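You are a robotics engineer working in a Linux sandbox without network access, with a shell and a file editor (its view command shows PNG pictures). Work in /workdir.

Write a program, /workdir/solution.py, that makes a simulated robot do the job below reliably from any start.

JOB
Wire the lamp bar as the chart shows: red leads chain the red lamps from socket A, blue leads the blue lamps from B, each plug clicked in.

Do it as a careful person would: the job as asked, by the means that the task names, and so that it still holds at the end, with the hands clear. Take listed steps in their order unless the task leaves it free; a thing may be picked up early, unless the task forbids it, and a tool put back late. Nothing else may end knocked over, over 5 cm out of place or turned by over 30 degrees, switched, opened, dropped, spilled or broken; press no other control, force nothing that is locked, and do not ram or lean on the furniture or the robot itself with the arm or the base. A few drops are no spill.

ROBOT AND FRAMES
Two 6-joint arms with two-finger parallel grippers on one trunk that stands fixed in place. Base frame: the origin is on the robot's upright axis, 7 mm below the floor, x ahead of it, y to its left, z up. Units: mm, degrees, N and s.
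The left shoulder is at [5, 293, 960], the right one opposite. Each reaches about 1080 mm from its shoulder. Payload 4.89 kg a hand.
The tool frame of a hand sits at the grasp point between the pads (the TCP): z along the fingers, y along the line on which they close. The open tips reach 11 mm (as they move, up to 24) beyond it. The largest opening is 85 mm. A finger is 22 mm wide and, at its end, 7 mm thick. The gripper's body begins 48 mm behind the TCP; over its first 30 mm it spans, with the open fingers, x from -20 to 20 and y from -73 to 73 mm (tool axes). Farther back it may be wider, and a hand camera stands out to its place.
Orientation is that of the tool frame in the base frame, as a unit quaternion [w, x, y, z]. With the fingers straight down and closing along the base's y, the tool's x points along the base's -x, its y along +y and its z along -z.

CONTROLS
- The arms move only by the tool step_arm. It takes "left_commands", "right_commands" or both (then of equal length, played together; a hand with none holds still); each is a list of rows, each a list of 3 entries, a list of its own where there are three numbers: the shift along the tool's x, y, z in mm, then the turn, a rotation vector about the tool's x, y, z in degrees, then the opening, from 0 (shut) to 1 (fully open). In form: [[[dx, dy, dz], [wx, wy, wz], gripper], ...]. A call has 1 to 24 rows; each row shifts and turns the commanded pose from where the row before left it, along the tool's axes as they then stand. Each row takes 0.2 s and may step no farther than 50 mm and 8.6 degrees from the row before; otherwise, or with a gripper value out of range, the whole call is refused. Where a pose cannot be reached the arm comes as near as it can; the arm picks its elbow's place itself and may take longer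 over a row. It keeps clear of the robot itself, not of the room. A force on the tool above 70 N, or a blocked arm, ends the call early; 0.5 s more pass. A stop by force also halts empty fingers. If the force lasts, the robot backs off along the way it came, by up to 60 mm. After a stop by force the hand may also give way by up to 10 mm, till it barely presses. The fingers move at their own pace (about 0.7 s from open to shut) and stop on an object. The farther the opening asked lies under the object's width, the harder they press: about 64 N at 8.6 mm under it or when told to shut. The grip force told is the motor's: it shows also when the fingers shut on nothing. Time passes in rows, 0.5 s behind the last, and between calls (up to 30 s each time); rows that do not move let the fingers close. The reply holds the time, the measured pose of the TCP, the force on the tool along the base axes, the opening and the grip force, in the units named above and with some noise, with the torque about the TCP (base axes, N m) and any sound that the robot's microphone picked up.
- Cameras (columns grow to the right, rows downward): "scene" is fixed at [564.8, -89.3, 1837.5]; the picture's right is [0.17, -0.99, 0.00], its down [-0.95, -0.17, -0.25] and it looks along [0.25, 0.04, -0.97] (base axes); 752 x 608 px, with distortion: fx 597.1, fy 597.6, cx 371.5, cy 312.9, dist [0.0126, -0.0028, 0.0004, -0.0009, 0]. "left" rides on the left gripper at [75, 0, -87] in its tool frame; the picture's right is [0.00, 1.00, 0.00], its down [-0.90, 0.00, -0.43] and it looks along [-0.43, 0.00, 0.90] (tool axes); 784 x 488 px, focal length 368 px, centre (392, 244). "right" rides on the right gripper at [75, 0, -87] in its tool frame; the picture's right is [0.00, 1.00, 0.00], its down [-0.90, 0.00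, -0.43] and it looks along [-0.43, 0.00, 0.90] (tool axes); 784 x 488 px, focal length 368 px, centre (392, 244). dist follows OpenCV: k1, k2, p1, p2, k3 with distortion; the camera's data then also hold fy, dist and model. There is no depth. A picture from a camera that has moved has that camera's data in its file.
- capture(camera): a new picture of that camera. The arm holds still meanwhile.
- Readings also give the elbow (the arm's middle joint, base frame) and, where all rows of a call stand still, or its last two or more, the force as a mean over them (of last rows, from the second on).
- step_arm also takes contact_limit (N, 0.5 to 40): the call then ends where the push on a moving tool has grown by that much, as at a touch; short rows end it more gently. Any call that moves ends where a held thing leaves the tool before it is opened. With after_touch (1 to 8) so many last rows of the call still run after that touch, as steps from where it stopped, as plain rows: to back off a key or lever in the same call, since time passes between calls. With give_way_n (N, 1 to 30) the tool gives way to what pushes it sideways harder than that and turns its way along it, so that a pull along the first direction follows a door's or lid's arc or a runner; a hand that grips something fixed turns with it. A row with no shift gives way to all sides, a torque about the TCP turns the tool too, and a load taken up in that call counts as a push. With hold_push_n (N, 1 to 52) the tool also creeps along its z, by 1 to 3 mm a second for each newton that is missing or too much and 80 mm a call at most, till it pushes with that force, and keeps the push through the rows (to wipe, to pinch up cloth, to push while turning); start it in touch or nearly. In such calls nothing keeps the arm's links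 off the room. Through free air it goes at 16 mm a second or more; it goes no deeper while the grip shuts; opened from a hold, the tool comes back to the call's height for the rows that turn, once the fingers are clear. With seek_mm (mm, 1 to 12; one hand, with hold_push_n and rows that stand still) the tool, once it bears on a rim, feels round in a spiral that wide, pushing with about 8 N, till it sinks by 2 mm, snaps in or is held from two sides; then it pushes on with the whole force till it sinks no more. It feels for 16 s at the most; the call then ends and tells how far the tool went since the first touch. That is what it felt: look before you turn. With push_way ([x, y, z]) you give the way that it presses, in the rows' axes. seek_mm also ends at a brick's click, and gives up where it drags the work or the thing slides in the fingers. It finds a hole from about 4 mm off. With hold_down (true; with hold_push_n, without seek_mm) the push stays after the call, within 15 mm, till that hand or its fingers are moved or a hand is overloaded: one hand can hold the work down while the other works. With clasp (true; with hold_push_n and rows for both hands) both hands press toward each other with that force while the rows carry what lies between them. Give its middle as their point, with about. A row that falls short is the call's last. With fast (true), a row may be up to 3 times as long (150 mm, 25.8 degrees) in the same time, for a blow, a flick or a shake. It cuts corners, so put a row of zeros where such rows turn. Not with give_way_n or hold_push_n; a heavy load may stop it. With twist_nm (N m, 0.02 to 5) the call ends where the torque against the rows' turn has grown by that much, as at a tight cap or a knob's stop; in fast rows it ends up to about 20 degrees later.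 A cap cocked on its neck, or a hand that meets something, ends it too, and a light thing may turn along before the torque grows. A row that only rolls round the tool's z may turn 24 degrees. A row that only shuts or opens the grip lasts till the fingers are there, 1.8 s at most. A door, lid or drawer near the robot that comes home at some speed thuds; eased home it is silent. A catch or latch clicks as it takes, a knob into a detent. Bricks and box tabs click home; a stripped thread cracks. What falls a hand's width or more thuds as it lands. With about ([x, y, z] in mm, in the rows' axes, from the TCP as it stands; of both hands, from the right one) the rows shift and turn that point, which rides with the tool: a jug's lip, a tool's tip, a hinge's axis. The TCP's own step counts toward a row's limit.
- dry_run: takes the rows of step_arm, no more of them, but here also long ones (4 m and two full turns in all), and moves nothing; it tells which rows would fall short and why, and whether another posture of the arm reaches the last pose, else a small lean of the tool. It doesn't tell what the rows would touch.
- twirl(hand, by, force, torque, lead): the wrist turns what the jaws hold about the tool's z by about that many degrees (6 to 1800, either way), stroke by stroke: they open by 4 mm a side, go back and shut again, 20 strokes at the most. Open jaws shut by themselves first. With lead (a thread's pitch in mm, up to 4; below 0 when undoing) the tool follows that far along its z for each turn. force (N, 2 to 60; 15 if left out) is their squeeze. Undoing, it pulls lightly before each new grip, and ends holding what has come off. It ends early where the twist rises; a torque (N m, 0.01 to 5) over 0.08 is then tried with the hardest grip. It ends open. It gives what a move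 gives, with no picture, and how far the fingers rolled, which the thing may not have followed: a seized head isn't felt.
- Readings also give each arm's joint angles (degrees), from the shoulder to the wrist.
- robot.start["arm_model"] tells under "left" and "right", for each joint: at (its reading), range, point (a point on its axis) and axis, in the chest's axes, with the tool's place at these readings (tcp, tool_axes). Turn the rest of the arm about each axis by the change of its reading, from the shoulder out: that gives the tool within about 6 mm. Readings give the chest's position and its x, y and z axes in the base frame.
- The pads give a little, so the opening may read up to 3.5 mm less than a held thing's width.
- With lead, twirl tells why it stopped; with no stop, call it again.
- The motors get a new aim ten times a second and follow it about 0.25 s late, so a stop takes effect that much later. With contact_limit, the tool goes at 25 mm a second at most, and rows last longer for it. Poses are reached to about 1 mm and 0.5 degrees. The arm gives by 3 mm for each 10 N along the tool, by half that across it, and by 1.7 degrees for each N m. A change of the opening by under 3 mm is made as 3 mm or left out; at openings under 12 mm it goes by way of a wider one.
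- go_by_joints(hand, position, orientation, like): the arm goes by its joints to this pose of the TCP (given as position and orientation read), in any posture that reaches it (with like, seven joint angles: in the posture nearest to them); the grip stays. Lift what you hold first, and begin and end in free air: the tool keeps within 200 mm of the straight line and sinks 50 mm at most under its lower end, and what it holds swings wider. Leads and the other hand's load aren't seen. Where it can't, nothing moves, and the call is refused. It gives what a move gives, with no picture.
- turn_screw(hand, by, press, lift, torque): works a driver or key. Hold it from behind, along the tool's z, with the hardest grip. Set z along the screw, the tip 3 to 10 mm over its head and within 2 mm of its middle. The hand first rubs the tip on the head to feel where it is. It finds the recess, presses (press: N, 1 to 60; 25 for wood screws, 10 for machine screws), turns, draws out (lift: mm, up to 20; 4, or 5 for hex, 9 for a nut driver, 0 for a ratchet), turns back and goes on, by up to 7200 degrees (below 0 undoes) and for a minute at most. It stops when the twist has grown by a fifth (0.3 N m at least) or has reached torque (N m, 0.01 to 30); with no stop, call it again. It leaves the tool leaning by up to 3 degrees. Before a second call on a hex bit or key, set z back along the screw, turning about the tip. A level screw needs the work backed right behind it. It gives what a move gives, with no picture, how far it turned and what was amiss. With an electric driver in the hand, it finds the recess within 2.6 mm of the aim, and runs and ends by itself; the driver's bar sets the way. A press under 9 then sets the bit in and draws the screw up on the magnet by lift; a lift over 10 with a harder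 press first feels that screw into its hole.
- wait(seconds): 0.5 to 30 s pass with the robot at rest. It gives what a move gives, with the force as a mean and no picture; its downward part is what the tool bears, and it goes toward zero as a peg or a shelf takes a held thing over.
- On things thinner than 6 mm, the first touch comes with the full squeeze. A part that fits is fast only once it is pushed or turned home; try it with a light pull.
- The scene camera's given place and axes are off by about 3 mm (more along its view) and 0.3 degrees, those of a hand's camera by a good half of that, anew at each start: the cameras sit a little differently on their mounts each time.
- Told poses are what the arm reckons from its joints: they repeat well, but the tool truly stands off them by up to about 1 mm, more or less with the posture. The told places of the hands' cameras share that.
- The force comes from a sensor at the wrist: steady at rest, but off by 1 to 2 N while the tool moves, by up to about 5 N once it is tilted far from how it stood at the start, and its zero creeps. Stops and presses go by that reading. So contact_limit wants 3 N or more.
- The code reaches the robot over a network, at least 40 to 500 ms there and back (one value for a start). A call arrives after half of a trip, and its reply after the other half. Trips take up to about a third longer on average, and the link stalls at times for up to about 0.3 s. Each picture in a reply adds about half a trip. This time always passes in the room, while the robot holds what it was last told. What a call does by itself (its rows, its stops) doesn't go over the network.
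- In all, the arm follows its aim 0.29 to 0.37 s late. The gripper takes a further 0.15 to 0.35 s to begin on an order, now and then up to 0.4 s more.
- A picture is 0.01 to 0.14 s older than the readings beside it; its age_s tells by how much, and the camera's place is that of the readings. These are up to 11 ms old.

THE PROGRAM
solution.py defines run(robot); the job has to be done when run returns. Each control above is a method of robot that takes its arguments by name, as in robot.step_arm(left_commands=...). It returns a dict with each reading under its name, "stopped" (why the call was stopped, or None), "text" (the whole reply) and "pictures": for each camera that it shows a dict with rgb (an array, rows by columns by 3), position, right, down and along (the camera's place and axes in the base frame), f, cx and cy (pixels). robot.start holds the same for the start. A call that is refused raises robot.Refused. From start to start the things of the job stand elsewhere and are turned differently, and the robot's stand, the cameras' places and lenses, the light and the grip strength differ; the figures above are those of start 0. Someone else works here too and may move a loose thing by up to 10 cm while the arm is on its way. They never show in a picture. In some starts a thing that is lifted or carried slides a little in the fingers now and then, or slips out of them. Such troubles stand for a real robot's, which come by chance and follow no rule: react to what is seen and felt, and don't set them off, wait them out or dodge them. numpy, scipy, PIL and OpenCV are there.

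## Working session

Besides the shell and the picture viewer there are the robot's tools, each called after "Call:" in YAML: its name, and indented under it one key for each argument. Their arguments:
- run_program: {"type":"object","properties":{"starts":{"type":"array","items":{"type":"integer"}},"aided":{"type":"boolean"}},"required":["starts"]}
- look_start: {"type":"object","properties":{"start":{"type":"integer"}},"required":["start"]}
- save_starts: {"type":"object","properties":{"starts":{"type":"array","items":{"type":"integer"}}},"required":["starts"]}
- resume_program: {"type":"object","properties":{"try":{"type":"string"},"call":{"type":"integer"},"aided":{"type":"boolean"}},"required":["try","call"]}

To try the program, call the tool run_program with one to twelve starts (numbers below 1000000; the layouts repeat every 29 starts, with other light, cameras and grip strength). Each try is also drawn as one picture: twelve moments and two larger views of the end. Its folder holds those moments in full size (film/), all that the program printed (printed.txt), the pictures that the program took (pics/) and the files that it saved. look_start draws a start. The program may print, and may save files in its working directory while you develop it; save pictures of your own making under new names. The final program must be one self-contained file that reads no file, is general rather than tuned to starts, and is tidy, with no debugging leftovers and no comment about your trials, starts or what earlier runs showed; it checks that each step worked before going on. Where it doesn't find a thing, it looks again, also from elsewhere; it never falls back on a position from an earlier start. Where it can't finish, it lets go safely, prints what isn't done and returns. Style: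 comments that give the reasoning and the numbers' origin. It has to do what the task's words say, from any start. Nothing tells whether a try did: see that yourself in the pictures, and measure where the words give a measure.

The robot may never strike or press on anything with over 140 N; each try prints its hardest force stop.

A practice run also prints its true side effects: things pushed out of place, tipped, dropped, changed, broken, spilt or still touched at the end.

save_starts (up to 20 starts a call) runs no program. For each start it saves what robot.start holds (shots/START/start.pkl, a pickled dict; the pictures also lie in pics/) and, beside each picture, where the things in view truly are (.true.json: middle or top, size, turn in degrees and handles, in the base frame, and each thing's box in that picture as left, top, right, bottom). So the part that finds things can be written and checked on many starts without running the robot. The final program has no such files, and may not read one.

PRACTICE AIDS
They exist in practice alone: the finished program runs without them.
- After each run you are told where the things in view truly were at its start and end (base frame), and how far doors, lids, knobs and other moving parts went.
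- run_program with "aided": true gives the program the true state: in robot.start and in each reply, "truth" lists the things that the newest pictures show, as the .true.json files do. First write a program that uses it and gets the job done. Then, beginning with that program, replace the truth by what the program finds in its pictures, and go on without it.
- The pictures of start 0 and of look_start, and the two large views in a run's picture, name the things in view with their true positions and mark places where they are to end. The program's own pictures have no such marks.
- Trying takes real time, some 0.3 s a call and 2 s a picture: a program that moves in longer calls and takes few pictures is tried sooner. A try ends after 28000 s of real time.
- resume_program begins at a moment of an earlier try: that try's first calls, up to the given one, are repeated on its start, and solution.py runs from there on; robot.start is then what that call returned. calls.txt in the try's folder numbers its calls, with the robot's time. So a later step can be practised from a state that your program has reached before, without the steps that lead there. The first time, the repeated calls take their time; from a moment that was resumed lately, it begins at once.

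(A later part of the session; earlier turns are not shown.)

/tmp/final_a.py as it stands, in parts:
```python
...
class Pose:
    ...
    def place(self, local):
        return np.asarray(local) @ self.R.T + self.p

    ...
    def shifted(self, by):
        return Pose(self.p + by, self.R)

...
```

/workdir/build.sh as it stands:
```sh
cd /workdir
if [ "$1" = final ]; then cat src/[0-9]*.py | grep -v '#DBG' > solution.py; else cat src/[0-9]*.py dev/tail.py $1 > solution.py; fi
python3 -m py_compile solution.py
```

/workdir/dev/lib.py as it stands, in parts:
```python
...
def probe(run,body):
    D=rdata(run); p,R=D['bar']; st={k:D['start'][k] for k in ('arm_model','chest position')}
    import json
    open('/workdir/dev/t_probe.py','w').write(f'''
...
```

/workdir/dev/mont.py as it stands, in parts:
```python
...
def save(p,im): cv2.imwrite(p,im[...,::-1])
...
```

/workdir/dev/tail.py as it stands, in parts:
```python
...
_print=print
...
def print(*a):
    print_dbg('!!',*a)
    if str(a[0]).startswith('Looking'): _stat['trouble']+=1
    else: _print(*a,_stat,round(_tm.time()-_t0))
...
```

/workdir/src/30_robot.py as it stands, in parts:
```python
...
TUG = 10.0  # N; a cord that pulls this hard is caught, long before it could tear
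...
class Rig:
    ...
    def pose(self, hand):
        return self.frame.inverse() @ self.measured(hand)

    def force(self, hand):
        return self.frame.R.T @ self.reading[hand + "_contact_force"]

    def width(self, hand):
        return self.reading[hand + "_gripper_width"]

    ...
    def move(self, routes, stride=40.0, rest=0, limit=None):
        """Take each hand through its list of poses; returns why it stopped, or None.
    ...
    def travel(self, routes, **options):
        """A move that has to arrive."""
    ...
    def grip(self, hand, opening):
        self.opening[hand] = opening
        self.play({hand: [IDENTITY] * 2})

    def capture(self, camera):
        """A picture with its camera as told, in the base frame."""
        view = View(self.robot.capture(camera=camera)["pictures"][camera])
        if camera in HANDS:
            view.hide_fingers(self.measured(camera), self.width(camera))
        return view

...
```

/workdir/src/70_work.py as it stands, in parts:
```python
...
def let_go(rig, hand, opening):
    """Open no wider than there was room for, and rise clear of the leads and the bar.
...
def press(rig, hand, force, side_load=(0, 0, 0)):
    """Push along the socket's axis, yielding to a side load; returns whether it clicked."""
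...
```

```bash
cd /workdir && python3 - <<'EOF'
import glob,re,collections
for d in sorted(glob.glob('runs/034*/log.txt')):
    c=collections.Counter(re.search(r'(True|False) (\S+)',l).group(0) for l in open(d) if l.startswith('pressed'))
    print(d[5:-8],dict(c))
EOF
grep -n -v "^    call\|^      \.\|^SURVEY\|cannot seat" runs/034_start31341/log.txt | cut -c1-190 | tail -52
```

```text
034_start11649 {'True 20.0': 6, 'True 30.0': 6}
034_start14465 {'True 20.0': 12}
034_start17279 {'True 20.0': 12}
034_start20094 {'True 20.0': 9, 'True 30.0': 3}
034_start22908 {'True 30.0': 11, 'True 20.0': 1}
034_start25696 {'True 30.0': 11, 'True 20.0': 1}
034_start28512 {'True 20.0': 3, 'True 30.0': 9}
034_start31341 {'True 30.0': 6, 'True 20.0': 6}
034_start34161 {'True 20.0': 8, 'True 30.0': 4}
034_start36955 {'True 52.0': 5, 'True 40.0': 7}
034_start39772 {'True 30.0': 7, 'True 20.0': 5}
034_start42597 {'True 30.0': 7, 'True 20.0': 5}
245:SEAT red  [-134.1, -186.6, 7.0] yaw 68 pit 0 flaw 0.54 L 263 link 6 alt 999 in None goal 1 OUT left 24 [-5.5, 0.0, 19.7] lean 10 h 36.0 back 3.0
247:  look 86
248:hover [ 1.   0.2 -0. ] [-3.5  0.2 -1.4] 0.06
252:  look 87
253:inhand [ 0.7  0.4 -0. ] [-0.1  0.9  0. ] 0.04
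257:pressed 1 OUT True 20.0 sunk 7.1 off [14.4 -0.1  0.1]
280:shift 12.0 idx 4 at -50.0 [140, 110, -35] lift 7.0
281:FREE blue [-50.2, -576.1, 7.0] yaw 80 pit 0 flaw 0.48 L 266 link 12 alt 999 in None goal 4 OUT True
282:SLIDE right 4.0 [ -63. -629.   26.] [-149. -557.   27.]
306:SEAT blue [-104.1, -524.4, 7.0] yaw 38 pit 0 flaw 0.50 L 267 link 9 alt 999 in None goal 4 OUT right 24 [-5.5, 0.0, 19.7] lean 10 h 51.0 back 3.0
308:  look 104
309:hover [ 0.3  0.  -0.1] [-0.9  0.3  0.5] 0.1
313:  look 105
314:inhand [ 0.8 -0.1 -0.1] [-0.1  0.5 -0.2] 0.07
318:pressed 4 OUT True 20.0 sunk 5.6 off [13.7  0.1 -0.1]
337:SEAT blue [-41.3, -572.4, 7.0] yaw -26 pit 0 flaw 0.39 L 267 link 8 alt 999 in None goal 6 IN right 24 [-5.5, 0.0, 19.7] lean 10 h 36.0 back 3.0
339:  look 114
340:hover [-0.1 -0.2 -0.1] [ 0.2  0.4 -0.2] 0.08
344:  look 115
345:inhand [ 0.6  0.1 -0. ] [-0.1  1.2  0.3] 0.05
349:pressed 6 IN True 20.0 sunk 5.6 off [12.8  0.  -0.1]
370:shift 11.5 idx 2 at -36.0 [160, 55, 35] lift 7.0
371:FREE blue [-40.7, -146.6, 7.0] yaw -70 pit 0 flaw 0.74 L 267 link 8 alt 999 in None goal 2 IN True
372:SLIDE left 4.0 [ -56. -113.   25.] [-107.  -95.   26.]
396:SEAT blue [-37.5, -130.9, 7.0] yaw -46 pit 0 flaw 0.48 L 268 link 7 alt 999 in None goal 2 IN left 24 [-14.2, 0.0, 20.4] lean 17 h 56.0 back 3.0
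398:  look 132
399:hover [ 0.3  0.1 -0. ] [-1.2  0.4 -0.4] 0.09
409:!! Looking again: stopped in row 4 (left hand): the force on the tool changed by as much as was asked; the commanded pose now lies on the row's line, as far along as the tool got
423:SEAT blue [-30.7, -126.3, 7.0] yaw -41 pit 0 flaw 0.62 L 269 link 7 alt 999 in None goal 2 IN left 24 [-8.7, 0.0, 21.2] lean 10 h 57.0 back 3.0
425:  look 141
426:hover [-0.   0.1 -0. ] [-1.6  0.2 -0.5] 0.1
436:!! Looking again: stopped in row 4 (left hand): the force on the tool changed by as much as was asked; the commanded pose now lies on the row's line, as far along as the tool got
451:SEAT blue [-29.5, -127.7, 7.0] yaw -40 pit 0 flaw 0.71 L 268 link 7 alt 999 in None goal 2 IN left 24 [-11.7, 0.0, 21.2] lean 10 h 58.0 back 3.0
453:  look 150
454:hover [ 0.3  0.3 -0. ] [ 0.2  0.3 -0.3] 0.09
464:!! Looking again: stopped in row 4 (left hand): the force on the tool changed by as much as was asked; the commanded pose now lies on the row's line, as far along as the tool got
479:shift 13.7 idx 3 at -41.0 [200, 110, 35] lift 7.0
480:FREE blue [-29.3, -124.8, 7.0] yaw -39 pit 0 flaw 0.72 L 268 link 7 alt 999 in None goal 2 IN True
481:SLIDE left 4.0 [ -63. -102.   25.] [-166. -139.   26.]
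505:SEAT red  [-130.9, -80.2, 7.0] yaw -56 pit 0 flaw 0.37 L 265 link 8 alt 999 in None goal 1 IN left 24 [-5.5, 0.0, 19.7] lean 10 h 36.0 back 3.0
507:  look 167
508:hover [ 0.3  0.1 -0. ] [-3.9  0.3 -1.1] 0.09
512:  look 168
513:inhand [0.2 0.6 0. ] [-0.   1.5  0.1] 0.05
518:pressed 1 IN True 30.0 sunk 9.5 off [14.3 -0.2  0.2]
537:SEAT blue [-155.4, -175.0, 7.0] yaw -69 pit 0 flaw 0.45 L 268 link 6 alt 999 in None goal 2 IN left 24 [-5.5, 0.0, 19.7] lean 10 h 45.0 back 3.0
539:  look 177
540:hover [ 0.1  0.1 -0. ] [ 0.3  0.3 -0.3] 0.12
544:  look 178
545:inhand [0.3 0.4 0.2] [-0.1  1.4  0.2] 0.05
549:pressed 2 IN True 20.0 sunk 7.2 off [13.2  0.  -0. ]
568:!! All six leads are wired and clicked in.
```

View /workdir/runs/034_start31341/film.png

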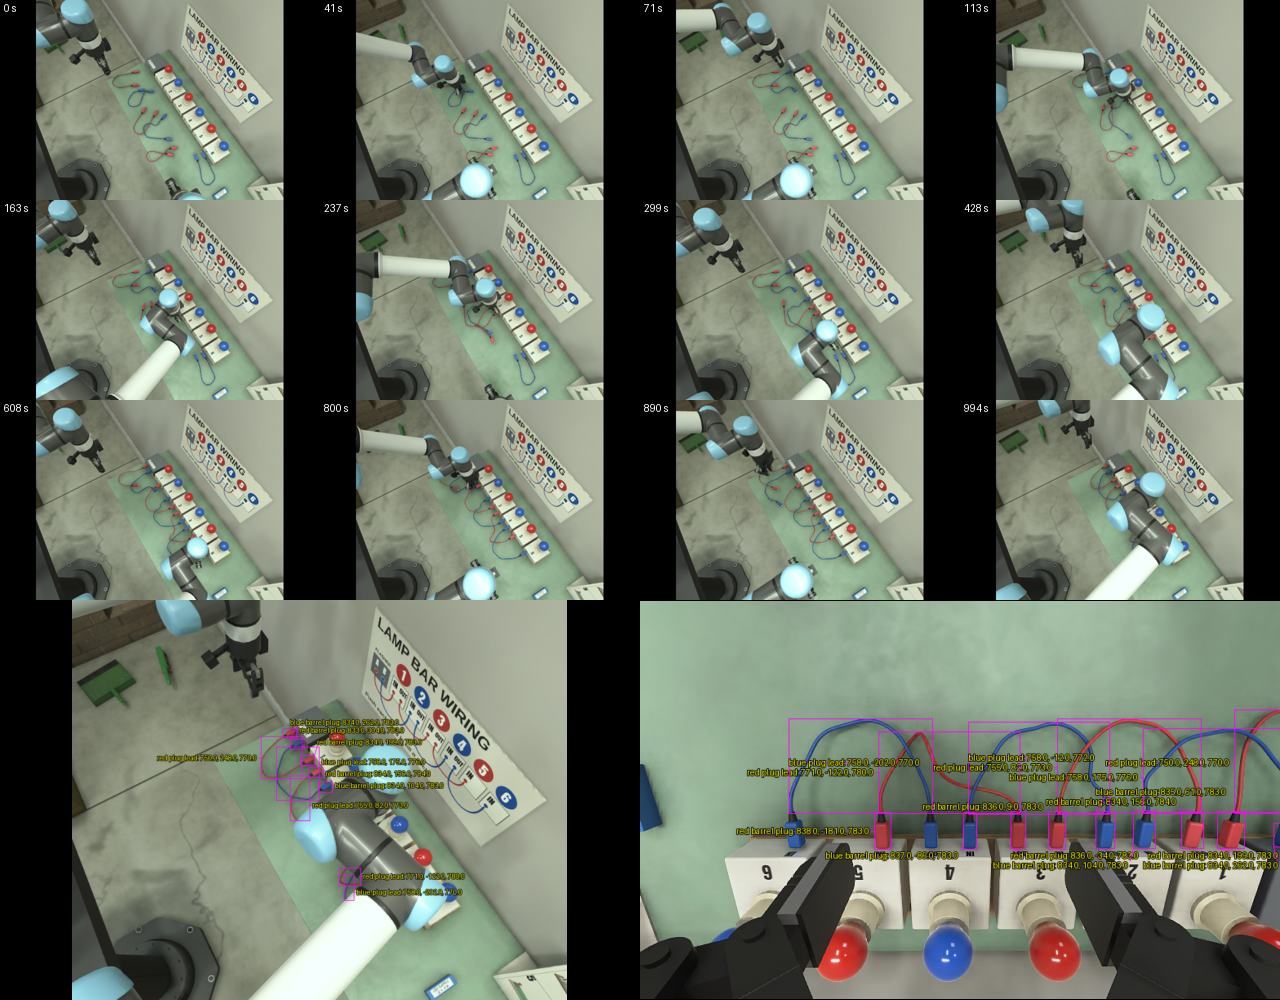

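```bash
cd /workdir && sed -n '383,409p;423,436p' runs/034_start31341/log.txt | cut -c1-150; echo; grep -B5 "pressed.*52.0" runs/034_start36955/log.txt | cut -c1-110; cat dev/lib.py | head -40
```

```text
SURVEY 12 views 8 plugs 12 leads 6 flaw 0.55 link 15 alt 999 strays []
      . red  [-131.6, -79.7, 7.0] yaw -56 pit 0 flaw 0.39 L 266 link 8 alt 999 in None goal 1 IN
      . red  [-14.6, -484.9, 36.6] yaw -0 pit -0 flaw 0.40 L 262 link 15 alt 999 in 5 IN goal 5 IN
      . red  [-14.6, -295.1, 36.1] yaw -1 pit 2 flaw 0.45 L 265 link 6 alt 999 in 3 IN goal 3 IN
      . red  [-13.8, -0.2, 36.8] yaw 0 pit -0 flaw 0.45 L 266 link 8 alt 999 in A goal A
      . red  [-15.3, -337.7, 36.9] yaw 4 pit 0 flaw 0.51 L 262 link 15 alt 999 in 3 OUT goal 3 OUT
      . red  [-14.4, -147.1, 36.5] yaw 0 pit -2 flaw 0.54 L 265 link 6 alt 999 in 1 OUT goal 1 OUT
      . blue [-15.5, -580.3, 36.0] yaw -0 pit -2 flaw 0.41 L 267 link 10 alt 999 in 6 IN goal 6 IN
      . blue [-15.0, -242.7, 36.4] yaw 2 pit -0 flaw 0.44 L 266 link 12 alt 999 in 2 OUT goal 2 OUT
      . blue [-13.4, -42.2, 37.0] yaw -0 pit 0 flaw 0.44 L 268 link 7 alt 999 in B goal B
      . blue [-37.5, -130.9, 7.0] yaw -46 pit 0 flaw 0.48 L 268 link 7 alt 999 in None goal 2 IN
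      . blue [-15.3, -432.1, 36.2] yaw 1 pit -0 flaw 0.52 L 267 link 10 alt 999 in 4 OUT goal 4 OUT
      . blue [-15.3, -389.9, 36.8] yaw -0 pit -1 flaw 0.55 L 266 link 12 alt 999 in 4 IN goal 4 IN
SEAT blue [-37.5, -130.9, 7.0] yaw -46 pit 0 flaw 0.48 L 268 link 7 alt 999 in None goal 2 IN left 24 [-14.2, 0.0, 20.4] lean 17 h 56.0 back 3.0
    call 347 701.3 left [-58.5, -109.0, 79.4] F [-0.4, 0.4, -0.4] w 24.0   
  look 132
hover [ 0.3  0.1 -0. ] [-1.2  0.4 -0.4] 0.09
    call 349 705.0 left [-46.7, -121.0, 28.2] F [-0.5, 0.6, -0.6] w 24.0   
    call 350 706.5 left [-46.8, -121.0, 28.0] F [-0.5, 0.5, -0.5] w 14.0   
    call 351 708.7 left [-47.8, -121.2, 46.2] F [-1.0, 1.0, -3.2] w 14.0  stopped in row 4 (left hand): the force on the tool changed by as much as wa
    call 352 711.2 left [-64.5, -101.2, 45.7] F [-0.2, 0.1, -0.5] w 14.0   
    call 353 712.8 left [-64.9, -101.1, 28.6] F [-0.2, 0.3, -0.4] w 14.0   
    call 354 714.4 left [-64.9, -101.0, 28.7] F [-0.2, 0.3, -0.3] w 23.5   
    call 355 717.9 left [-75.9, -90.2, 81.1] F [-0.2, 0.3, -1.1] w 23.5   
    call 356 719.7 left [-75.9, -90.3, 81.1] F [-0.4, 0.3, -1.4] w 60.5   
    call 357 725.4 left [-75.8, -89.6, 200.2] F [-0.4, 0.4, -0.8] w 60.5   
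!! Looking again: stopped in row 4 (left hand): the force on the tool changed by as much as was asked; the commanded pose now lies on the row's line, 
SEAT blue [-30.7, -126.3, 7.0] yaw -41 pit 0 flaw 0.62 L 269 link 7 alt 999 in None goal 2 IN left 24 [-8.7, 0.0, 21.2] lean 10 h 57.0 back 3.0
    call 371 747.9 left [-44.1, -113.5, 82.3] F [-0.7, 0.1, 0.2] w 24.0   
  look 141
hover [-0.   0.1 -0. ] [-1.6  0.2 -0.5] 0.1
    call 373 751.5 left [-36.7, -120.4, 28.8] F [-0.7, 0.4, -0.2] w 24.0   
    call 374 753.2 left [-36.7, -120.5, 28.9] F [-0.6, 0.3, -0.2] w 14.0   
    call 375 755.4 left [-36.9, -120.2, 48.0] F [-0.9, 1.5, -2.7] w 14.0  stopped in row 4 (left hand): the force on the tool changed by as much as wa
    call 376 758.2 left [-61.8, -101.2, 47.3] F [-0.7, -0.2, -0.6] w 14.0   
    call 377 759.8 left [-61.8, -101.2, 30.4] F [-0.7, 0.0, -0.1] w 14.0   
    call 378 761.4 left [-61.9, -101.2, 30.5] F [-0.9, 0.4, -0.1] w 23.5   
    call 379 764.7 left [-69.4, -94.9, 83.8] F [-1.0, 0.3, -0.7] w 23.5   
    call 380 766.5 left [-69.4, -95.0, 83.7] F [-1.0, 0.4, -0.5] w 60.5   
    call 381 772.1 left [-69.9, -94.8, 200.3] F [-0.6, 0.1, -0.9] w 60.5   
!! Looking again: stopped in row 4 (left hand): the force on the tool changed by as much as was asked; the commanded pose now lies on the row's line, 

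    call 33 49.4 right [-28.1, -198.7, 56.0] F [-7.8, -0.4, 0.4] w 14.0   
    call 34 51.5 right [-27.1, -199.0, 55.7] F [-19.5, -3.7, 3.1] w 14.0   
    call 35 53.5 right [-24.4, -199.9, 56.0] F [-28.4, -4.7, 3.6] w 14.0   
    call 36 55.5 right [-23.3, -199.6, 56.6] F [-39.0, -5.6, 2.8] w 14.0   
    call 37 57.5 right [-19.1, -199.8, 56.4] F [-53.8, -9.5, 3.5] w 14.0 snap  
pressed 2 IN True 52.0 sunk 8.9 off [15.   0.2  0.5]
--
    call 78 146.1 left [-26.7, -42.5, 54.2] F [-5.8, 0.5, 0.4] w 14.0   
    call 79 148.3 left [-24.6, -42.4, 55.2] F [-15.9, 1.7, 4.0] w 14.0   
    call 80 150.3 left [-23.3, -42.3, 55.5] F [-29.1, 3.9, 3.9] w 14.0   
    call 81 152.4 left [-22.1, -42.3, 55.7] F [-40.2, 2.8, 4.6] w 14.0   
    call 82 154.4 left [-18.3, -42.1, 55.7] F [-51.2, 4.1, 4.4] w 14.0 snap  
pressed B True 52.0 sunk 8.4 off [15.4 -0.1  0.6]
--
    call 108 209.2 left [-27.6, -105.1, 54.8] F [-6.6, 0.0, 0.9] w 14.0   
    call 109 211.3 left [-27.1, -105.3, 55.2] F [-22.2, 2.1, 4.2] w 14.0   
    call 110 213.3 left [-24.5, -105.4, 56.3] F [-28.8, 1.2, 4.0] w 14.0   
    call 111 215.5 left [-23.0, -105.4, 56.7] F [-40.0, 3.7, 3.8] w 14.0   
    call 112 217.5 left [-19.3, -105.3, 56.7] F [-52.6, 3.6, 3.8] w 14.0 snap  
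pressed 1 IN True 52.0 sunk 8.3 off [14.4 -0.3  1. ]
--
    call 298 584.5 right [-28.8, -294.4, 56.7] F [-5.7, -0.5, 0.3] w 14.0   
    call 299 586.6 right [-26.7, -294.6, 56.7] F [-19.1, -1.8, 1.7] w 14.0   
    call 300 588.7 right [-24.8, -294.6, 57.1] F [-29.2, -3.2, 3.4] w 14.0   
    call 301 590.8 right [-23.8, -294.5, 57.4] F [-41.1, -2.5, 3.6] w 14.0   
    call 302 592.8 right [-19.7, -294.8, 57.3] F [-50.7, -4.3, 0.4] w 14.0 snap  
pressed 3 IN True 52.0 sunk 9.1 off [14.5  0.2  0.8]
--
    call 386 755.4 right [-29.0, -484.4, 55.6] F [-4.4, 0.1, 0.0] w 14.0   
    call 387 757.5 right [-27.2, -484.9, 55.4] F [-20.3, -0.8, 2.8] w 14.0   
    call 388 759.5 right [-25.2, -485.1, 55.9] F [-29.2, -0.9, 3.6] w 14.0   
    call 389 761.5 right [-23.4, -484.9, 56.4] F [-40.0, -3.2, 3.1] w 14.0   
    call 390 763.6 right [-19.5, -484.9, 56.4] F [-51.9, -3.0, 3.6] w 14.0 snap  
pressed 5 IN True 52.0 sunk 9.5 off [14.7  0.1  0.8]
import glob
from u import *
for f in sorted(glob.glob('/workdir/src/[0-9]*.py')): exec(compile(open(f).read(),f,'exec'))
def draw(v,plugs,strays=(),k=1):
    im=cv2.resize(v.rgb,None,fx=k,fy=k)
    P=lambda X_:((v.project(X_)[0]+.5)*k-.5).round().astype(np.int32)
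    for p in plugs:
        c=np.array(list(itertools.product((-1,1),repeat=3)))*BODY_HALF
        cv2.polylines(im,[cv2.convexHull(P(p.pose.place(c)))],True,(255,255,0) if p.mate else (255,0,255))
        cv2.polylines(im,[P(p.pose.place([[0,0,0],[25,0,0]]))],False,(255,255,255))
        if p.cord is not None: cv2.polylines(im,[P(p.cord)],False,(255,255,255))
    for s in strays: cv2.circle(im,P(s),4,(0,255,255))
    return im[::-1,::-1]
def desc(p):
    L=np.linalg.norm(np.diff(p.cord,axis=0),axis=1).sum()
    return f"{p.colour:4} {p.pose.p.round(1)} yaw {heading(p.pose.R[:,0]):.0f} pit {np.degrees(np.arcsin(p.pose.R[2,0])):.0f} roll {np.degrees(np.arcsin(p.pose.R[2,1])):.0f} flaw {p.flaw:.2f} L {L:.0f} link {getattr(p,'link',-1):.0f} alt {p.alt:.0f} z {p.cord[:,2].min():.0f}..{p.cord[:,2].max():.0f} {p.socket}"
def loadv(s):
    r=f'/workdir/runs/006_start{s}'
    D=pickle.load(open(r+'/data.pkl','rb')); bar=Pose(*D['bar'])
    F=sorted(glob.glob(r+'/pics/*.png'))[-8:]; V=[]
    for f,(h,cp,cR,tp,tR) in zip(F,D['views']):
        v=View(pic(f)); v.camera=Pose(cp,cR); v.hide_fingers(Pose(tp,tR),85); V.append(v)
    for k in (0,1):
        c=colour_cast(V[k::2],IDENTITY)
        for v in V[k::2]: v.masks=colour_masks(v.rgb,c)
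    return V,bar
def zoom(v,c,P=(),r=32,k=6):
    u,w=v.project(c)[0].round().astype(int); u=np.clip(u,r,783-r); w=np.clip(w,r,487-r)
    im=draw(v,P,k=k)[::-1,::-1].copy()
    for col in COLOURS:
        m=(cv2.resize(v.distance(col),None,fx=k,fy=k)>0).astype(np.uint8); im[m!=cv2.erode(m,np.ones((2,2)))]=(0,255,0)
    return im[(w-r)*k:(w+r)*k,(u-r)*k:(u+r)*k][::-1,::-1]
print_dbg=print
import types,time
def rundir(r): return sorted(glob.glob(f'/workdir/runs/*_start{r}'))[-1] if '_' not in str(r) else f'/workdir/runs/{r}'
def rdata(r): return pickle.load(open(rundir(r)+'/data.pkl','rb'))
def rview(r,n):
    h,cp,cR,tp,tR,w,cast,pf=rdata(r)['looks'][n]
    F=sorted(glob.glob(rundir(r)+'/pics/*.png'),key=lambda f:int(f.split('/')[-1].split('_')[0]))[3:]
    v=View(pic(F[n]),cast); v.camera=Pose(cp,cR); v.tool=Pose(tp,tR)
```

```bash
cd /workdir && sed -n 1,260p src/60_plan.py
```

```text
# ------------------------------------------------------------------ room for the hand

MAX_STRETCH = 0.975  # leaves the elbow bent by 25 degrees
STANDOFF = 4.0  # between pin and box before the push: more than all errors together
HOVER = 55.0  # fingertips above a grip for the last look: clears seated plugs and cords
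SLIDE_LIFT = 7.0  # fingertips pass over cords that lie on the bench
ELBOW_ROOM = 36.0  # round a plug's middle: an opened finger and 10 mm to spare
U_WIDTH = 70.0  # the cord's spring pushes a loose plug at least this far from a seated mate
MAX_YAW = 125.0  # turned farther, the hand has its camera over the lamps


def balls(points, radius):
    points = np.reshape(points, (-1, 3))
    return np.column_stack([points, np.broadcast_to(radius, len(points))])


def bar_balls():
    """The bar's near side as balls: base board, faces, tops, lamp holders and bulbs."""
    section = ([(-6, z) for z in (2, 7, 12)] + [(0, z) for z in range(17, 65, 5)]
               + [(x, 62) for x in range(8, 90, 10)])
    shell = [(x, y, z) for y in np.arange(BAR_ENDS[0], BAR_ENDS[1] + 1, 5) for x, z in section]
    return np.vstack([balls(shell, 0.0)] + [balls(BULBS - drop * Z, BULB_RADIUS + 2)
                                            for drop in (-3, 20, 45)])


def plug_balls(pose):
    boot = balls(pose.place(np.outer([-22, -18], X)), [3, 4])
    pin = balls(pose.place(np.outer([18, 22], X)), PIN_RADIUS)
    return np.vstack([balls(pose.place(EDGE_POINTS), EDGE_RADIUS), boot, pin])


def cord_balls(cord):
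    return balls(np.vstack([cord, (cord[1:] + cord[:-1]) / 2]), CORD_RADIUS)


BAR_BALLS = bar_balls()


def box_gap(boxes, tool, things):
    """The least distance between boxes that ride on the tool and a set of balls."""
    local = tool.local(things[:, :3])
    low, high = boxes[:, 0], boxes[:, 1]
    near = np.all((local > low.min(axis=0) - 35) & (local < high.max(axis=0) + 35), axis=1)
    beyond = np.maximum(low - local[near, None], local[near, None] - high)
    gaps = np.linalg.norm(np.maximum(beyond, 0), axis=2) + np.minimum(beyond.max(axis=2), 0)
    return np.min(gaps - things[near, 3:], initial=10.0)


class Surroundings:
    """What lies about one plug. Its own body and its first cord points are left out."""

    def __init__(self, scene, plug, own_cord=slice(0, 4), own_body=False):
        bodies = {other: plug_balls(other.pose) for other in scene.plugs
                  if other is not plug or own_body}
        others = [other for other in scene.plugs if other not in (plug, plug.mate)]
        strays = balls(scene.strays, 14.0)
        cords = [cord_balls(other.cord) for other in others]
        own = [cord_balls(plug.cord[:own_cord.start]), cord_balls(plug.cord[own_cord.stop:])]
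        self.things = np.vstack([strays, *bodies.values()])
        self.solids = np.vstack([self.things, BAR_BALLS])
        self.cords = np.vstack(cords + own)
        self.foreign = np.vstack([strays, *cords, *map(bodies.get, others)])

    def spare(self, tool, opening, mind_cords=True):
        """Room (mm) that the hand has beyond its safety margins; below zero it can't go there.

        Cords only matter under and between the pads: the rest of the hand bends them aside.
        """
        fingers = finger_boxes(opening)
        jaws = np.array([[[-11, -opening / 2, -48], [11, opening / 2, fingers[0, 1, 2]]]])
        camera_height = tool.place([[97, 0, -81], [97, 0, -125]])[:, 2].min()
        room = min(box_gap(np.vstack([fingers, jaws]), tool, self.solids) - 1.2,
                   box_gap(HAND_BOXES, tool, self.solids) - 4.0, camera_height - 10.0)
        if mind_cords and room > 0:
            room = min(room, box_gap(np.vstack([fingers[:4], jaws]), tool, self.cords) - 0.7)
        return room

    def open_ground(self, places):
        """Distance, seen from above, from each place to the nearest other lead or thing."""
        return flat_distance(places, self.foreign)


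def hands_for(rig, poses):
    """The hands that reach all these poses, the less stretched one first."""
    # Neither works at the other's end of the bench, where that could not make way.
    sides = {"left": min(pose.p[1] for pose in poses) > -500,
             "right": max(pose.p[1] for pose in poses) < -110}
    stretch = {hand: max(rig.stretch(hand, pose) for pose in poses)
               for hand in HANDS if sides[hand]}
    return sorted((hand for hand in stretch if stretch[hand] < MAX_STRETCH), key=stretch.get)


@dataclass
class Grip:
    """A way to take hold: the tool's pose in the held part's frame, and the opening before."""
    hand: str
    tool: Pose
    opening: float


def astride(lean, along, aside, depth, yaw=0.0):
    """The tool astride a part's x axis, the pads' lowest corners depth below that axis."""
    axes = hand_axes(yaw, lean)
    tilt = np.radians(lean)
    reach = 24.0 - (depth - 11.0 * abs(np.sin(tilt))) / np.cos(tilt)
    return Pose(np.array([along, aside, 0.0]) - reach * axes[:, 2], axes)


def hovering(tool, height=HOVER):
    """The tool drawn back from a grip, along its fingers."""
    return tool.shifted(-height * tool.R[:, 2])


def before_socket(name):
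    return Pose(SOCKETS[name] - (PIN_END + STANDOFF) * X, np.eye(3))


def plug_grip(rig, plug, around):
    """The best grip from which the plug can go into its socket, or None.

    Leaning back 10 degrees keeps the hand's block off the bulbs; more adds reach, and
    keeps the hand near upright over a plug that stands on its nose. The tips go to
    1.2 mm above the bench, so that the pads cover the body's sides.
    """
    pitch = slope(plug.pose.R[:, 0])
    if not plug.seen or plug.pose.p[2] < 3:
        return None
    options = []
    for lean, middle in ((10, -2), (17, -2), (24, -2), (33, 0), (42, 3)):
        tool = astride(lean, middle, 0, 5.8)
        taken, pushed = plug.pose @ tool, before_socket(plug.goal).shifted(15 * X) @ tool
        hands = hands_for(rig, [hovering(taken, HOVER + 30), taken, pushed])
        if not hands or not -42 < pitch + lean < 60:
            continue
        for along, (opening, aside), depth in itertools.product(
                (0, 2, -3, -6), ((24, 0), (19, 0), (22, 2), (22, -2), (32, 0)), (5.8, 4.3)):
            cost = (0.25 * (lean - 10) + 0.3 * max(-pitch - lean - 10, 0) + 0.3 * abs(along)
                    + 0.2 * abs(opening - 24) + 0.5 * abs(aside) + 5.8 - depth)
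            tool = astride(lean, middle + along, aside, depth)
            options.append((cost, Grip(hands[0], tool, opening)))
    best, best_cost = None, np.inf
    for cost, grip in sorted(options, key=lambda option: option[0]):
        if cost >= best_cost:
            break
        room = around.spare(plug.pose @ grip.tool, grip.opening)
        if room > 0 and cost + max(3 - room, 0) < best_cost:
            best, best_cost = grip, cost + max(3 - room, 0)
    return best


def out_from_under(start, grip, around):
    """The plug drawn back till no cord is over its pin, which would scoop it up on rising."""
    for back in range(0, 41, 8):
        pose = start.shifted(-back * attitude(heading(start.R[:, 0]))[:, 0])
        x, y, z = pose.local(around.cords[:, :3]).T
        if around.spare(pose @ grip.tool, 2 * BODY_HALF[1], mind_cords=False) < 0:
            break
        if not np.any((x > 0) & (x < PIN_END + 5) & (abs(y) < 8) & (z > 0)):
            return pose
    return start


def carry_route(rig, start, goal, grip, around):
    """Plug poses that lead to the goal: as low as what lies between allows, or None.

    Low, because a plug that slips then falls only a little and its mate stays lying.
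    """
    start = out_from_under(start.shifted(3 * Z), grip, around)
    lying = np.vstack([around.things, around.foreign])
    for back, extra in itertools.product((0, 15, 35, 60), (0, 15)):
        corners = [start, start.shifted(-back * X), goal.shifted(-(back + 8) * X)]
        line = np.vstack([np.linspace(a.p, b.p, 25) for a, b in zip(corners, corners[1:])])
        passed = lying[flat_distance(lying, line) < 24]
        height = np.max(passed[:, 2] + passed[:, 3] + BODY_HALF[2] + 5, initial=SOCKET_Z) + extra
        route = [pose.shifted((height - pose.p[2]) * Z) for pose in corners] + [goal]
        poses = [pose for a, b in zip(route, route[1:]) for pose in a.steps_to(b, 10, 8)]
        if all(around.spare(pose @ grip.tool, 2 * BODY_HALF[1], mind_cords=False) > 0
               and pose.place(PIN_END * X)[0] < -3
               and rig.stretch(grip.hand, pose @ grip.tool) < MAX_STRETCH + 0.01 for pose in poses):
            return [start] + route
    return None


# ------------------------------------------------------------------ what goes where, and when

def winding(cord):
    """How far a cord turns anticlockwise along its way, seen from above."""
    return wrap(np.diff(heading(np.diff(cord, axis=0)))).sum()


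def assign_goals(scene):
    """Give each traced lead a line of the chart and each of its plugs a socket."""
    def cost(left, right, line):
        # From a U's left plug the cord turns anticlockwise; the other way it would kink.
        total = 150.0 * (winding(left.cord) < -60)
        for plug, name in zip((left, right), line):
            total += np.linalg.norm(plug.pose.p - SOCKETS[name]) ** 2 / 200
            total += 1e4 * (plug.socket not in (None, name))
        return total

    for colour, lines in CHART.items():
        leads = [lead for lead in scene.leads if lead[0].colour == colour][:len(lines)]
        plans = [[min((*lead, line), (*lead[::-1], line), key=lambda choice: cost(*choice))
                  for lead, line in zip(leads, order)] for order in itertools.permutations(lines)]
        for left, right, line in min(plans, key=lambda plan: sum(cost(*choice) for choice in plan)):
            left.goal, right.goal = line


def forecast(lead, seated):
    """Roughly where a lead will lie with these plugs seated: plug places and its whole line."""
    poses = [plug.pose for plug in lead]
    cord = lead[0].cord
    if any(flag and plug.socket != plug.goal for plug, flag in zip(lead, seated)):
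        for k, plug in enumerate(lead):
            home, other = SOCKETS[plug.goal], SOCKETS[plug.mate.goal]
            place = home - BODY_HALF[0] * X
            if not seated[k]:
                # The cord's spring spreads the U and drags the free plug on.
                side = np.sign(home[1] - other[1])
                spread = np.clip(side * (plug.pose.p[1] - other[1]), U_WIDTH, 170)
                ahead = min(plug.pose.p[0] - 0.3 * plug.mate.pose.p[0], -32)
                place = np.array([ahead, other[1] + side * spread, BODY_HALF[2]])
            poses[k] = Pose(place, np.eye(3))
        a, b = (pose.place(BOOT_END * X) for pose in poses)
        t = np.linspace(0, np.pi, 45)[:, None]
        chord = a + (b - a) * (1 - np.cos(t)) / 2
        arcs = [chord - bulge * np.sin(t) * X for bulge in range(40, 140, 5)]
        cord = min(arcs, key=lambda arc: abs(path_length(arc) - CORD_LENGTH))
    bodies = [plug_balls(pose)[:, :3] for pose in poses]
    return [pose.p[:2] for pose in poses], np.vstack([cord] + bodies)[:, :2]


def lies_on(upper, lower, gap=4.0):
    """Whether one stretch of cord crosses over another, at most that gap above it."""
    x, y, z = (upper[:, None] - lower).T
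    return bool(np.any((np.hypot(x, y) < 4.5) & (z > 1) & (z < 2 * CORD_RADIUS + gap)))


def order_of_work(scene):
    """For each loose plug, about how many extra moves it would cost to seat it next.

    A seated lead arches over the bench and may come to lie on plugs that are still loose.
    All orders are weighed by how often a plug would be covered when its turn comes.
    """
    leads = [lead for lead in scene.leads if lead[0].goal]
    stages = list(itertools.product((False, True), repeat=2))
    shapes = [{stage: forecast(lead, stage) for stage in stages} for lead in leads]

    @functools.cache
    def hindrance(n, stage, end, m, other_stage):
        place, line = shapes[n][stage][0][end], shapes[m][other_stage][1]
        covered = np.clip((34 - nearest(place[None], line)) / 14, 0, 1)
        way = np.linspace(place, SOCKETS[leads[n][end].goal][:2], 20)
        # Carried out over a seated loop, a cord that runs under it would hook round it.
        return covered + 0.3 * (any(other_stage) and nearest(way, line) < 6)

    def step_cost(state, n, end):
        after = list(state)
        after[n] = (True, state[n][1]) if end == 0 else (state[n][0], True)
        return rest_cost(tuple(after)) + sum(hindrance(n, state[n], end, m, stage)
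```

```bash
cd /workdir && python3 - <<'EOF'
import glob,re,collections,pickle,numpy as np
for d in sorted(glob.glob('runs/*/log.txt')):
    o=[float(re.search(r'off \[ *([-\d.]+)',l).group(1)) for l in open(d) if l.startswith('pressed') and ' 52.0 ' in l]
    if o: print(d[5:-8],o)
EOF
grep -h -B9 -A1 "pressed.*off \[19" runs/014*/log.txt runs/024*/log.txt | cut -c1-120; cat dev/t_fault.py | head -50; sed -n 40,70p dev/lib.py; cat dev/mkres.py
```

```text
010_start1 [14.3, 14.2, 13.9, 12.1, 14.1, 14.5, 14.1, 11.7, 16.0, 5.0, 13.9, 14.7, 14.0, 14.5, 14.3]
010_start2 [13.9, 14.5, 14.1, 14.4, 14.8, 13.7, 15.1, 14.6, 15.3, 13.9, 15.8]
010_start21 [14.5, 15.3, 14.4, 14.9, 14.7, 15.0, 14.9, 14.7, 14.4]
010_start28 [14.9, 14.5, 15.8, 14.7, 14.9, 15.0, 15.5, 15.4]
010_start3 [13.3, 13.0, 14.6]
010_start4 [13.9, 14.9, 14.5, 14.5, 14.2, 13.8, 14.1, 14.7, 14.4, 14.4]
010_start5 [6.6, 12.6]
010_start6 [14.4, 14.2, 14.2, 13.6, 13.8, 14.7, 14.5, 12.3, 5.2, 13.5, 13.4, 14.0, 13.9, 14.6]
012_start13 [14.5]
013_start19 [14.8, 14.2]
014_start21 [19.7]
014_start26 [14.7]
014_start27 [14.5]
014_start28 [15.6]
024_start609 [12.2]
024_start677 [14.6]
024_start743 [19.8, 19.6]
034_start36955 [15.0, 15.4, 14.4, 14.5, 14.7]
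    call 126 193.0 right [-33.3, -485.2, 55.7] F [-0.3, -0.4, 0.6] w 14.1   
  look 56
inhand [ 0.9 -0.3 -0.1] [0.1 3.3 0.3] 0.05
    call 128 194.0 right [-34.9, -484.4, 56.9] F [-0.3, 0.1, 0.0] w 14.1   
    call 129 195.8 right [-27.7, -484.7, 56.1] F [-4.7, 0.8, 0.1] w 14.1   
    call 130 197.7 right [-24.3, -484.5, 55.6] F [-17.9, -1.2, -0.3] w 14.1   
    call 131 199.5 right [-19.2, -484.4, 55.4] F [-33.5, -2.0, 3.1] w 14.1 snap  
!! FAULT deaf
    call 132 201.4 right [-14.9, -484.3, 55.3] F [-52.9, -5.2, 5.6] w 14.1   
pressed 5 IN False 52.0 sunk 12.8 off [19.7  0.7 -0.9]
    call 133 203.2 right [-15.7, -484.5, 54.9] F [-2.0, 2.6, -3.7] w 14.1   
--
    call 154 273.3 right [-81.1, -272.4, 30.4] F [0.9, -1.0, 1.1] w 14.0   
    call 155 277.8 right [-34.2, -294.7, 56.2] F [0.4, -0.5, 0.5] w 14.0   
  look 61
inhand [-0.4 -0.2  0.1] [-0.1  0.5 -0.6] 0.09
    call 157 278.9 right [-33.9, -294.8, 55.4] F [0.2, -0.3, 0.3] w 14.0   
    call 158 280.8 right [-31.1, -295.1, 55.3] F [-6.0, -1.4, 1.2] w 14.0   
    call 159 282.7 right [-30.8, -295.0, 55.7] F [-21.0, -4.3, 3.8] w 14.0   
    call 160 284.6 right [-28.7, -294.9, 55.4] F [-31.8, -5.0, 4.6] w 14.0   
    call 161 286.6 right [-14.1, -294.5, 55.5] F [-46.8, -6.9, 6.2] w 14.0 snap  
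pressed 3 IN True 52.0 sunk 17.0 off [19.8  0.5 -0.2]
    call 162 288.5 right [-14.9, -294.5, 55.0] F [-4.6, 1.6, 1.7] w 14.0   
--
    call 283 505.7 left [-52.4, -181.7, 44.0] F [-0.3, -0.2, -0.6] w 16.0   
    call 284 509.9 left [-41.5, -200.4, 57.0] F [-0.2, 0.8, -1.5] w 15.6   
  look 108
inhand [-0.2  0.9  0.6] [-0.2 -6.5 -0.2] 0.17
    call 286 511.0 left [-39.2, -199.9, 57.7] F [0.7, -0.3, -1.2] w 15.6   
    call 287 512.9 left [-37.4, -200.9, 57.0] F [-8.8, -1.5, 0.1] w 15.6   
    call 288 514.9 left [-33.6, -201.5, 57.3] F [-16.7, -0.9, 1.2] w 14.8   
    call 289 516.8 left [-26.1, -200.6, 58.4] F [-20.8, 2.1, 2.7] w 14.0   
    call 290 518.7 left [-19.6, -200.5, 59.4] F [-51.4, 5.8, 8.5] w 14.0 snap  
pressed 2 IN True 52.0 sunk 17.8 off [19.6 -0.5  1.6]
    call 291 520.6 left [-20.7, -200.1, 58.5] F [-1.1, -1.5, 0.1] w 14.0   

# ---- fault injection (development only)
_rng=None; _drop=[False]; _left=dict(drop=3,slid=3)
_pick=pick_up
def pick_up(rig,plug,grip):
    u=_rng.random(); _drop[0]=False
    if u<0.35 and _left['slid']:
        _left['slid']-=1
        tilt=_rng.uniform(-9,9); d=np.array([_rng.uniform(-4,3),0,_rng.uniform(0,2.5)+0.2*abs(tilt)])
        print_dbg('!! FAULT slid',d.round(1),round(tilt,1))
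        _pick(rig,plug,Grip(grip.hand,Pose(d,turn(tilt*Y))@grip.tool,grip.opening))
        held=grip.tool.inverse(); return Pose(held.p*[1,0,1],held.R)
    if u>0.75 and _left['drop']: _drop[0]=True
    return _pick(rig,plug,grip)
_travel=Rig.travel
def _ftravel(rig,routes,**o):
    if _drop[0] and o.get('stride')==15 and o.get('rest')==1:
        _drop[0]=False; _left['drop']-=1; (h,r),=routes.items(); P=[rig.pose(h)]
        for g in r: P+=P[-1].steps_to(g,10,8)
        _travel(rig,{h:P[:int(len(P)*_rng.uniform(0.4,1))]},**o)
        print_dbg('!! FAULT drop',rig.pose(h).p.round()); rig.grip(h,22); rig.grip(h,0); raise Trouble('slipped (injected)')
    return _travel(rig,routes,**o)
Rig.travel=_ftravel
_wire=Job.wire
def _fwire(job):
    global _rng
    rig=job.rig; _rng=np.random.default_rng(int(abs(rig.frame.p[1])))
    for _ in range(2):
        try:
            job.take_stock(); done=False
            for _ in range(30):
                p=job.scene.plugs[_rng.integers(len(job.scene.plugs))]; H=list(holds_on_lead(rig,job.scene,p))
                if not H: continue
                h=H[_rng.integers(len(H))]; ar=Surroundings(job.scene,p,slice(0,len(p.cord)))
                d=attitude(_rng.uniform(0,360))@X*_rng.uniform(60,100); sp=_rng.uniform(-50,50)
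                e=Pose(h.tool.p+d,attitude(sp)@h.tool.R); c=p.cord+d
                if c[:,0].min()>-240 and c[:,1].max()<50 and c[:,1].min()>-690 and max(p.pose.p[0],p.mate.pose.p[0])+d[0]<-25 and h.hand in hands_for(rig,[e]) and all(ar.spare(q.shifted(7*Z),h.thickness)>0 for q in h.tool.steps_to(e,10,10)):
                    print_dbg('!! FAULT moved',_desc(p),d.round(),round(sp)); slide(rig,h,[h.tool.shifted(7*Z),e.shifted(7*Z),e.shifted(Z)]); break
        except Trouble as t: print_dbg('!! scramble',t)
    _wire(job)
Job.wire=_fwire

_tts=Job.try_to_seat; _hung=[0]
def _htts(job,plug):
    r=_tts(job,plug); rig=job.rig
    if r and not _hung[0] and not plug.mate.socket and (SOCKET_Y[plug.goal]>-110 or len(job.clicked)>=7):
        job.take_stock(); m=[p for p in job.scene.plugs if p.goal==plug.mate.goal]
        H=[h for p in m for h in holds_on_lead(rig,job.scene,p) if h.index==0]
        if H:
            h=H[0]; p=m[0]; y=SOCKET_Y[plug.goal]; yaw=heading(-h.tool.R[:,0])
    v=View(pic(F[n]),cast); v.camera=Pose(cp,cR); v.tool=Pose(tp,tR)
    if pf: v.hide_fingers(v.tool,w)
    return v
def rsurvey(r,k): return [rview(r,n) for n in rdata(r)['surveys'][k]]
def rrig(r):
    D=rdata(r); rig=Rig(types.SimpleNamespace(start=D['start'])); rig.frame=Pose(*D['bar']); return rig
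def top(r,k,idx=(0,2,6),box=None,sc=None):
    V=rsurvey(r,k); ims=[]
    for i in idx:
        v=V[i]; im=draw(v,sc.plugs if sc else [],k=2)[::-1,::-1]
        u,w=v.project(np.array(box,float))[0].round().astype(int); u=np.clip(u,140,783-140); w=np.clip(w,110,487-110)
        ims.append(cv2.resize(im[(w-110)*2:(w+110)*2,(u-140)*2:(u+140)*2][::-1,::-1],(420,330),interpolation=cv2.INTER_AREA))
    return ims
def probe(run,body):
    D=rdata(run); p,R=D['bar']; st={k:D['start'][k] for k in ('arm_model','chest position')}
    import json
    open('/workdir/dev/t_probe.py','w').write(f'''
def run(robot):
    robot.start.update({json.loads(json.dumps(st,default=lambda a:a.tolist()))!r})
    rig=Rig(robot); rig.frame=Pose(np.array({p.tolist()}),np.array({R.tolist()}))
'''+body)
def cscenes(tag):
    out={}
    for key,(P,s) in pickle.load(open(f'/workdir/dev/scenes_{tag}.pkl','rb')).items():
        plugs=[Plug(c,Pose(p,R),f,cord,None,so,None,seen,tr) for c,p,R,f,cord,m,so,seen,tr in P]
        for q,t in zip(plugs,P): q.mate=plugs[t[5]] if t[5] is not None else None
        out[key]=Scene(plugs,s); assign_goals(out[key])
    return out
import sys
from lib import *
run=sys.argv[1]; n=int(sys.argv[2]) if len(sys.argv)>2 else 60
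line=[l for l in open(rundir(run)+'/log.txt') if l.startswith('BAR')][-1]
m=eval(line[line.index('[(['):])
cast={l[0]:l[6].tolist() for l in rdata(run)['looks'] if l}
extra=open(sys.argv[3]).read() if len(sys.argv)>3 else ''
probe(run,f'''
    global MAX_MOVES
    MAX_MOVES={n}
    rig.mount={{h:Pose(np.array(a),turn(b)) for h,(a,b) in zip(HANDS,{m})}}
    rig.cast={{h:np.array(c) for h,c in {cast}.items()}}
    job=Job(rig); job.take_stock(); job.clicked={{p.socket for p in job.scene.plugs if p.socket}}
{extra}
    try: job.make_a_move()
    except Trouble as t: print(f"Looking again: {{t}}")
    job.wire(); print(job.missing())
''')
```

```bash
cd /workdir && cd dev && python3 - <<'EOF'
from lib import *
probe('034_start36955','''
    h='right'; rig.opening[h]=0.0
    def show(t): _print(t,rig.pose(h).p.round(1),rig.force(h).round(1),rig.width(h),rig.reading.pop('heard',None),rig.reading.get('stopped'))
    show('start'); press(rig,h,2.0); show(2)
    rig.grip(h,19.0); rig.capture(h)
    t=rig.pose(h); c=t.place([-11,0,24]); _print('corner',c.round(1))
    rig.travel({h:[t.shifted((-42-c[0])*X)]},stride=8,limit=TUG); rig.grip(h,10.0); show('behind'); rig.capture(h)
    f0=rig.force(h)
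    for f in (8,20,30,40,52):
        press(rig,h,f,(rig.force(h)-f0)*[0,1,1]); show(f)
        if f in (8,52): rig.capture(h)
    rig.move({h:[rig.pose(h).shifted(2*X)]},stride=0.5,rest=2,limit=TUG); show('+2')
    press(rig,h,2.0); show(2)
    let_go(rig,h,24.0)
''')
EOF
cd .. && sh build.sh dev/t_probe.py
```

```text
(no output)
```

Call:
resume_program:
  try: "034_start36955"
  call: 36

```text
start 36955: the program ran to its end; ended at 90 s after 19 calls; force stops 0; side effects: none; picture: runs/035_start36955/film.png
truly, at the start (base frame, mm): red plug lead middle [722.0, 274.0, 737.0]; red barrel plug middle [776.0, 193.0, 745.0], turned -176.0 degrees; red barrel plug middle [695.0, 186.0, 745.0], turned -169.0 degrees; red plug lead middle [668.0, -69.0, 741.0]; red barrel plug middle [749.0, -38.0, 745.0], turned -95.0 degrees; red barrel plug middle [759.0, -105.0, 745.0], turned -92.0 degrees; red plug lead middle [680.0, -281.0, 741.0]; red barrel plug middle [765.0, -245.0, 745.0], turned -87.0 degrees; red barrel plug middle [768.0, -311.0, 745.0], turned -87.0 degrees; blue plug lead middle [742.0, 45.0, 741.0]; blue barrel plug middle [811.0, 94.0, 745.0], turned -67.0 degrees; blue barrel plug middle [837.0, 40.0, 745.0], turned -97.0 degrees; blue plug lead middle [676.0, -148.0, 741.0]; blue barrel plug middle [779.0, -156.0, 745.0], turned -103.0 degrees; blue barrel plug middle [729.0, -209.0, 745.0], turned -109.0 degrees; blue plug lead middle [625.0, -319.0, 743.0]
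truly, at the end (base frame, mm): red plug lead middle [722.0, 274.0, 737.0]; red barrel plug middle [776.0, 193.0, 745.0], turned -176.0 degrees; red barrel plug middle [695.0, 186.0, 745.0], turned -169.0 degrees; red plug lead middle [668.0, -69.0, 741.0]; red barrel plug middle [749.0, -38.0, 745.0], turned -94.0 degrees; red barrel plug middle [759.0, -105.0, 745.0], turned -92.0 degrees; red plug lead middle [680.0, -281.0, 741.0]; red barrel plug middle [765.0, -245.0, 745.0], turned -87.0 degrees; red barrel plug middle [768.0, -311.0, 745.0], turned -87.0 degrees; blue plug lead middle [757.0, 11.0, 752.0]; blue barrel plug middle [813.0, 90.0, 745.0], turned -50.0 degrees; blue barrel plug middle [854.0, -11.0, 776.0], turned -102.0 degrees; blue plug lead middle [676.0, -148.0, 741.0]; blue barrel plug middle [779.0, -156.0, 745.0], turned -103.0 degrees; blue barrel plug middle [729.0, -209.0, 745.0], turned -109.0 degrees; blue plug lead middle [625.0, -319.0, 743.0]
start [ -23.5 -199.7   56.5] [-39.   -5.6   2.8] 14.0 None None
2 [ -24.  -200.2   55.6] [-1.5  1.1 -4. ] 14.0 None None
corner [  -9.1 -200.1   33.9]
behind [ -56.7 -200.4   56.7] [-0.6 -0.2 -0.1] 10.4 None None
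8 [ -48.5 -200.4   56.2] [-5.9  0.5  0.5] 10.4 None None
20 [ -47.6 -199.4   55.6] [-20.1  -1.3   0. ] 10.8 None None
30 [ -47.6 -199.2   54.5] [-28.4  -2.6   0.2] 10.8 None None
40 [ -47.  -199.3   53.2] [-39.6  -2.6  -0.5] 10.8 None None
52 [ -46.4 -199.1   52.5] [-48.4  -3.8  -0.3] 10.8 None None
+2 [ -46.2 -198.9   52.4] [-56.7  -5.6   1.3] 10.8 None None
2 [ -48.  -201.2   55.2] [-3.7  0.5 -0.9] 10.8 None None
```

```bash
cd /workdir && cp /tmp/final_a.py solution.py && python3 -c "
from PIL import Image
import glob
F=sorted(glob.glob('runs/035_start36955/pics/*right.png'))[-4:]; print(F)
ims=[Image.open(f).convert('RGB').crop((322,220,462,430)).resize((420,630),Image.BICUBIC).point(lambda v:int(255*(v/255)**0.7)) for f in F]
m=Image.new('RGB',(420*4,630))
for i,im in enumerate(ims): m.paste(im,(i*420,0))
m.save('v/a.png')
"
```

```text
['runs/035_start36955/pics/049_right.png', 'runs/035_start36955/pics/053_right.png', 'runs/035_start36955/pics/055_right.png', 'runs/035_start36955/pics/061_right.png']
```

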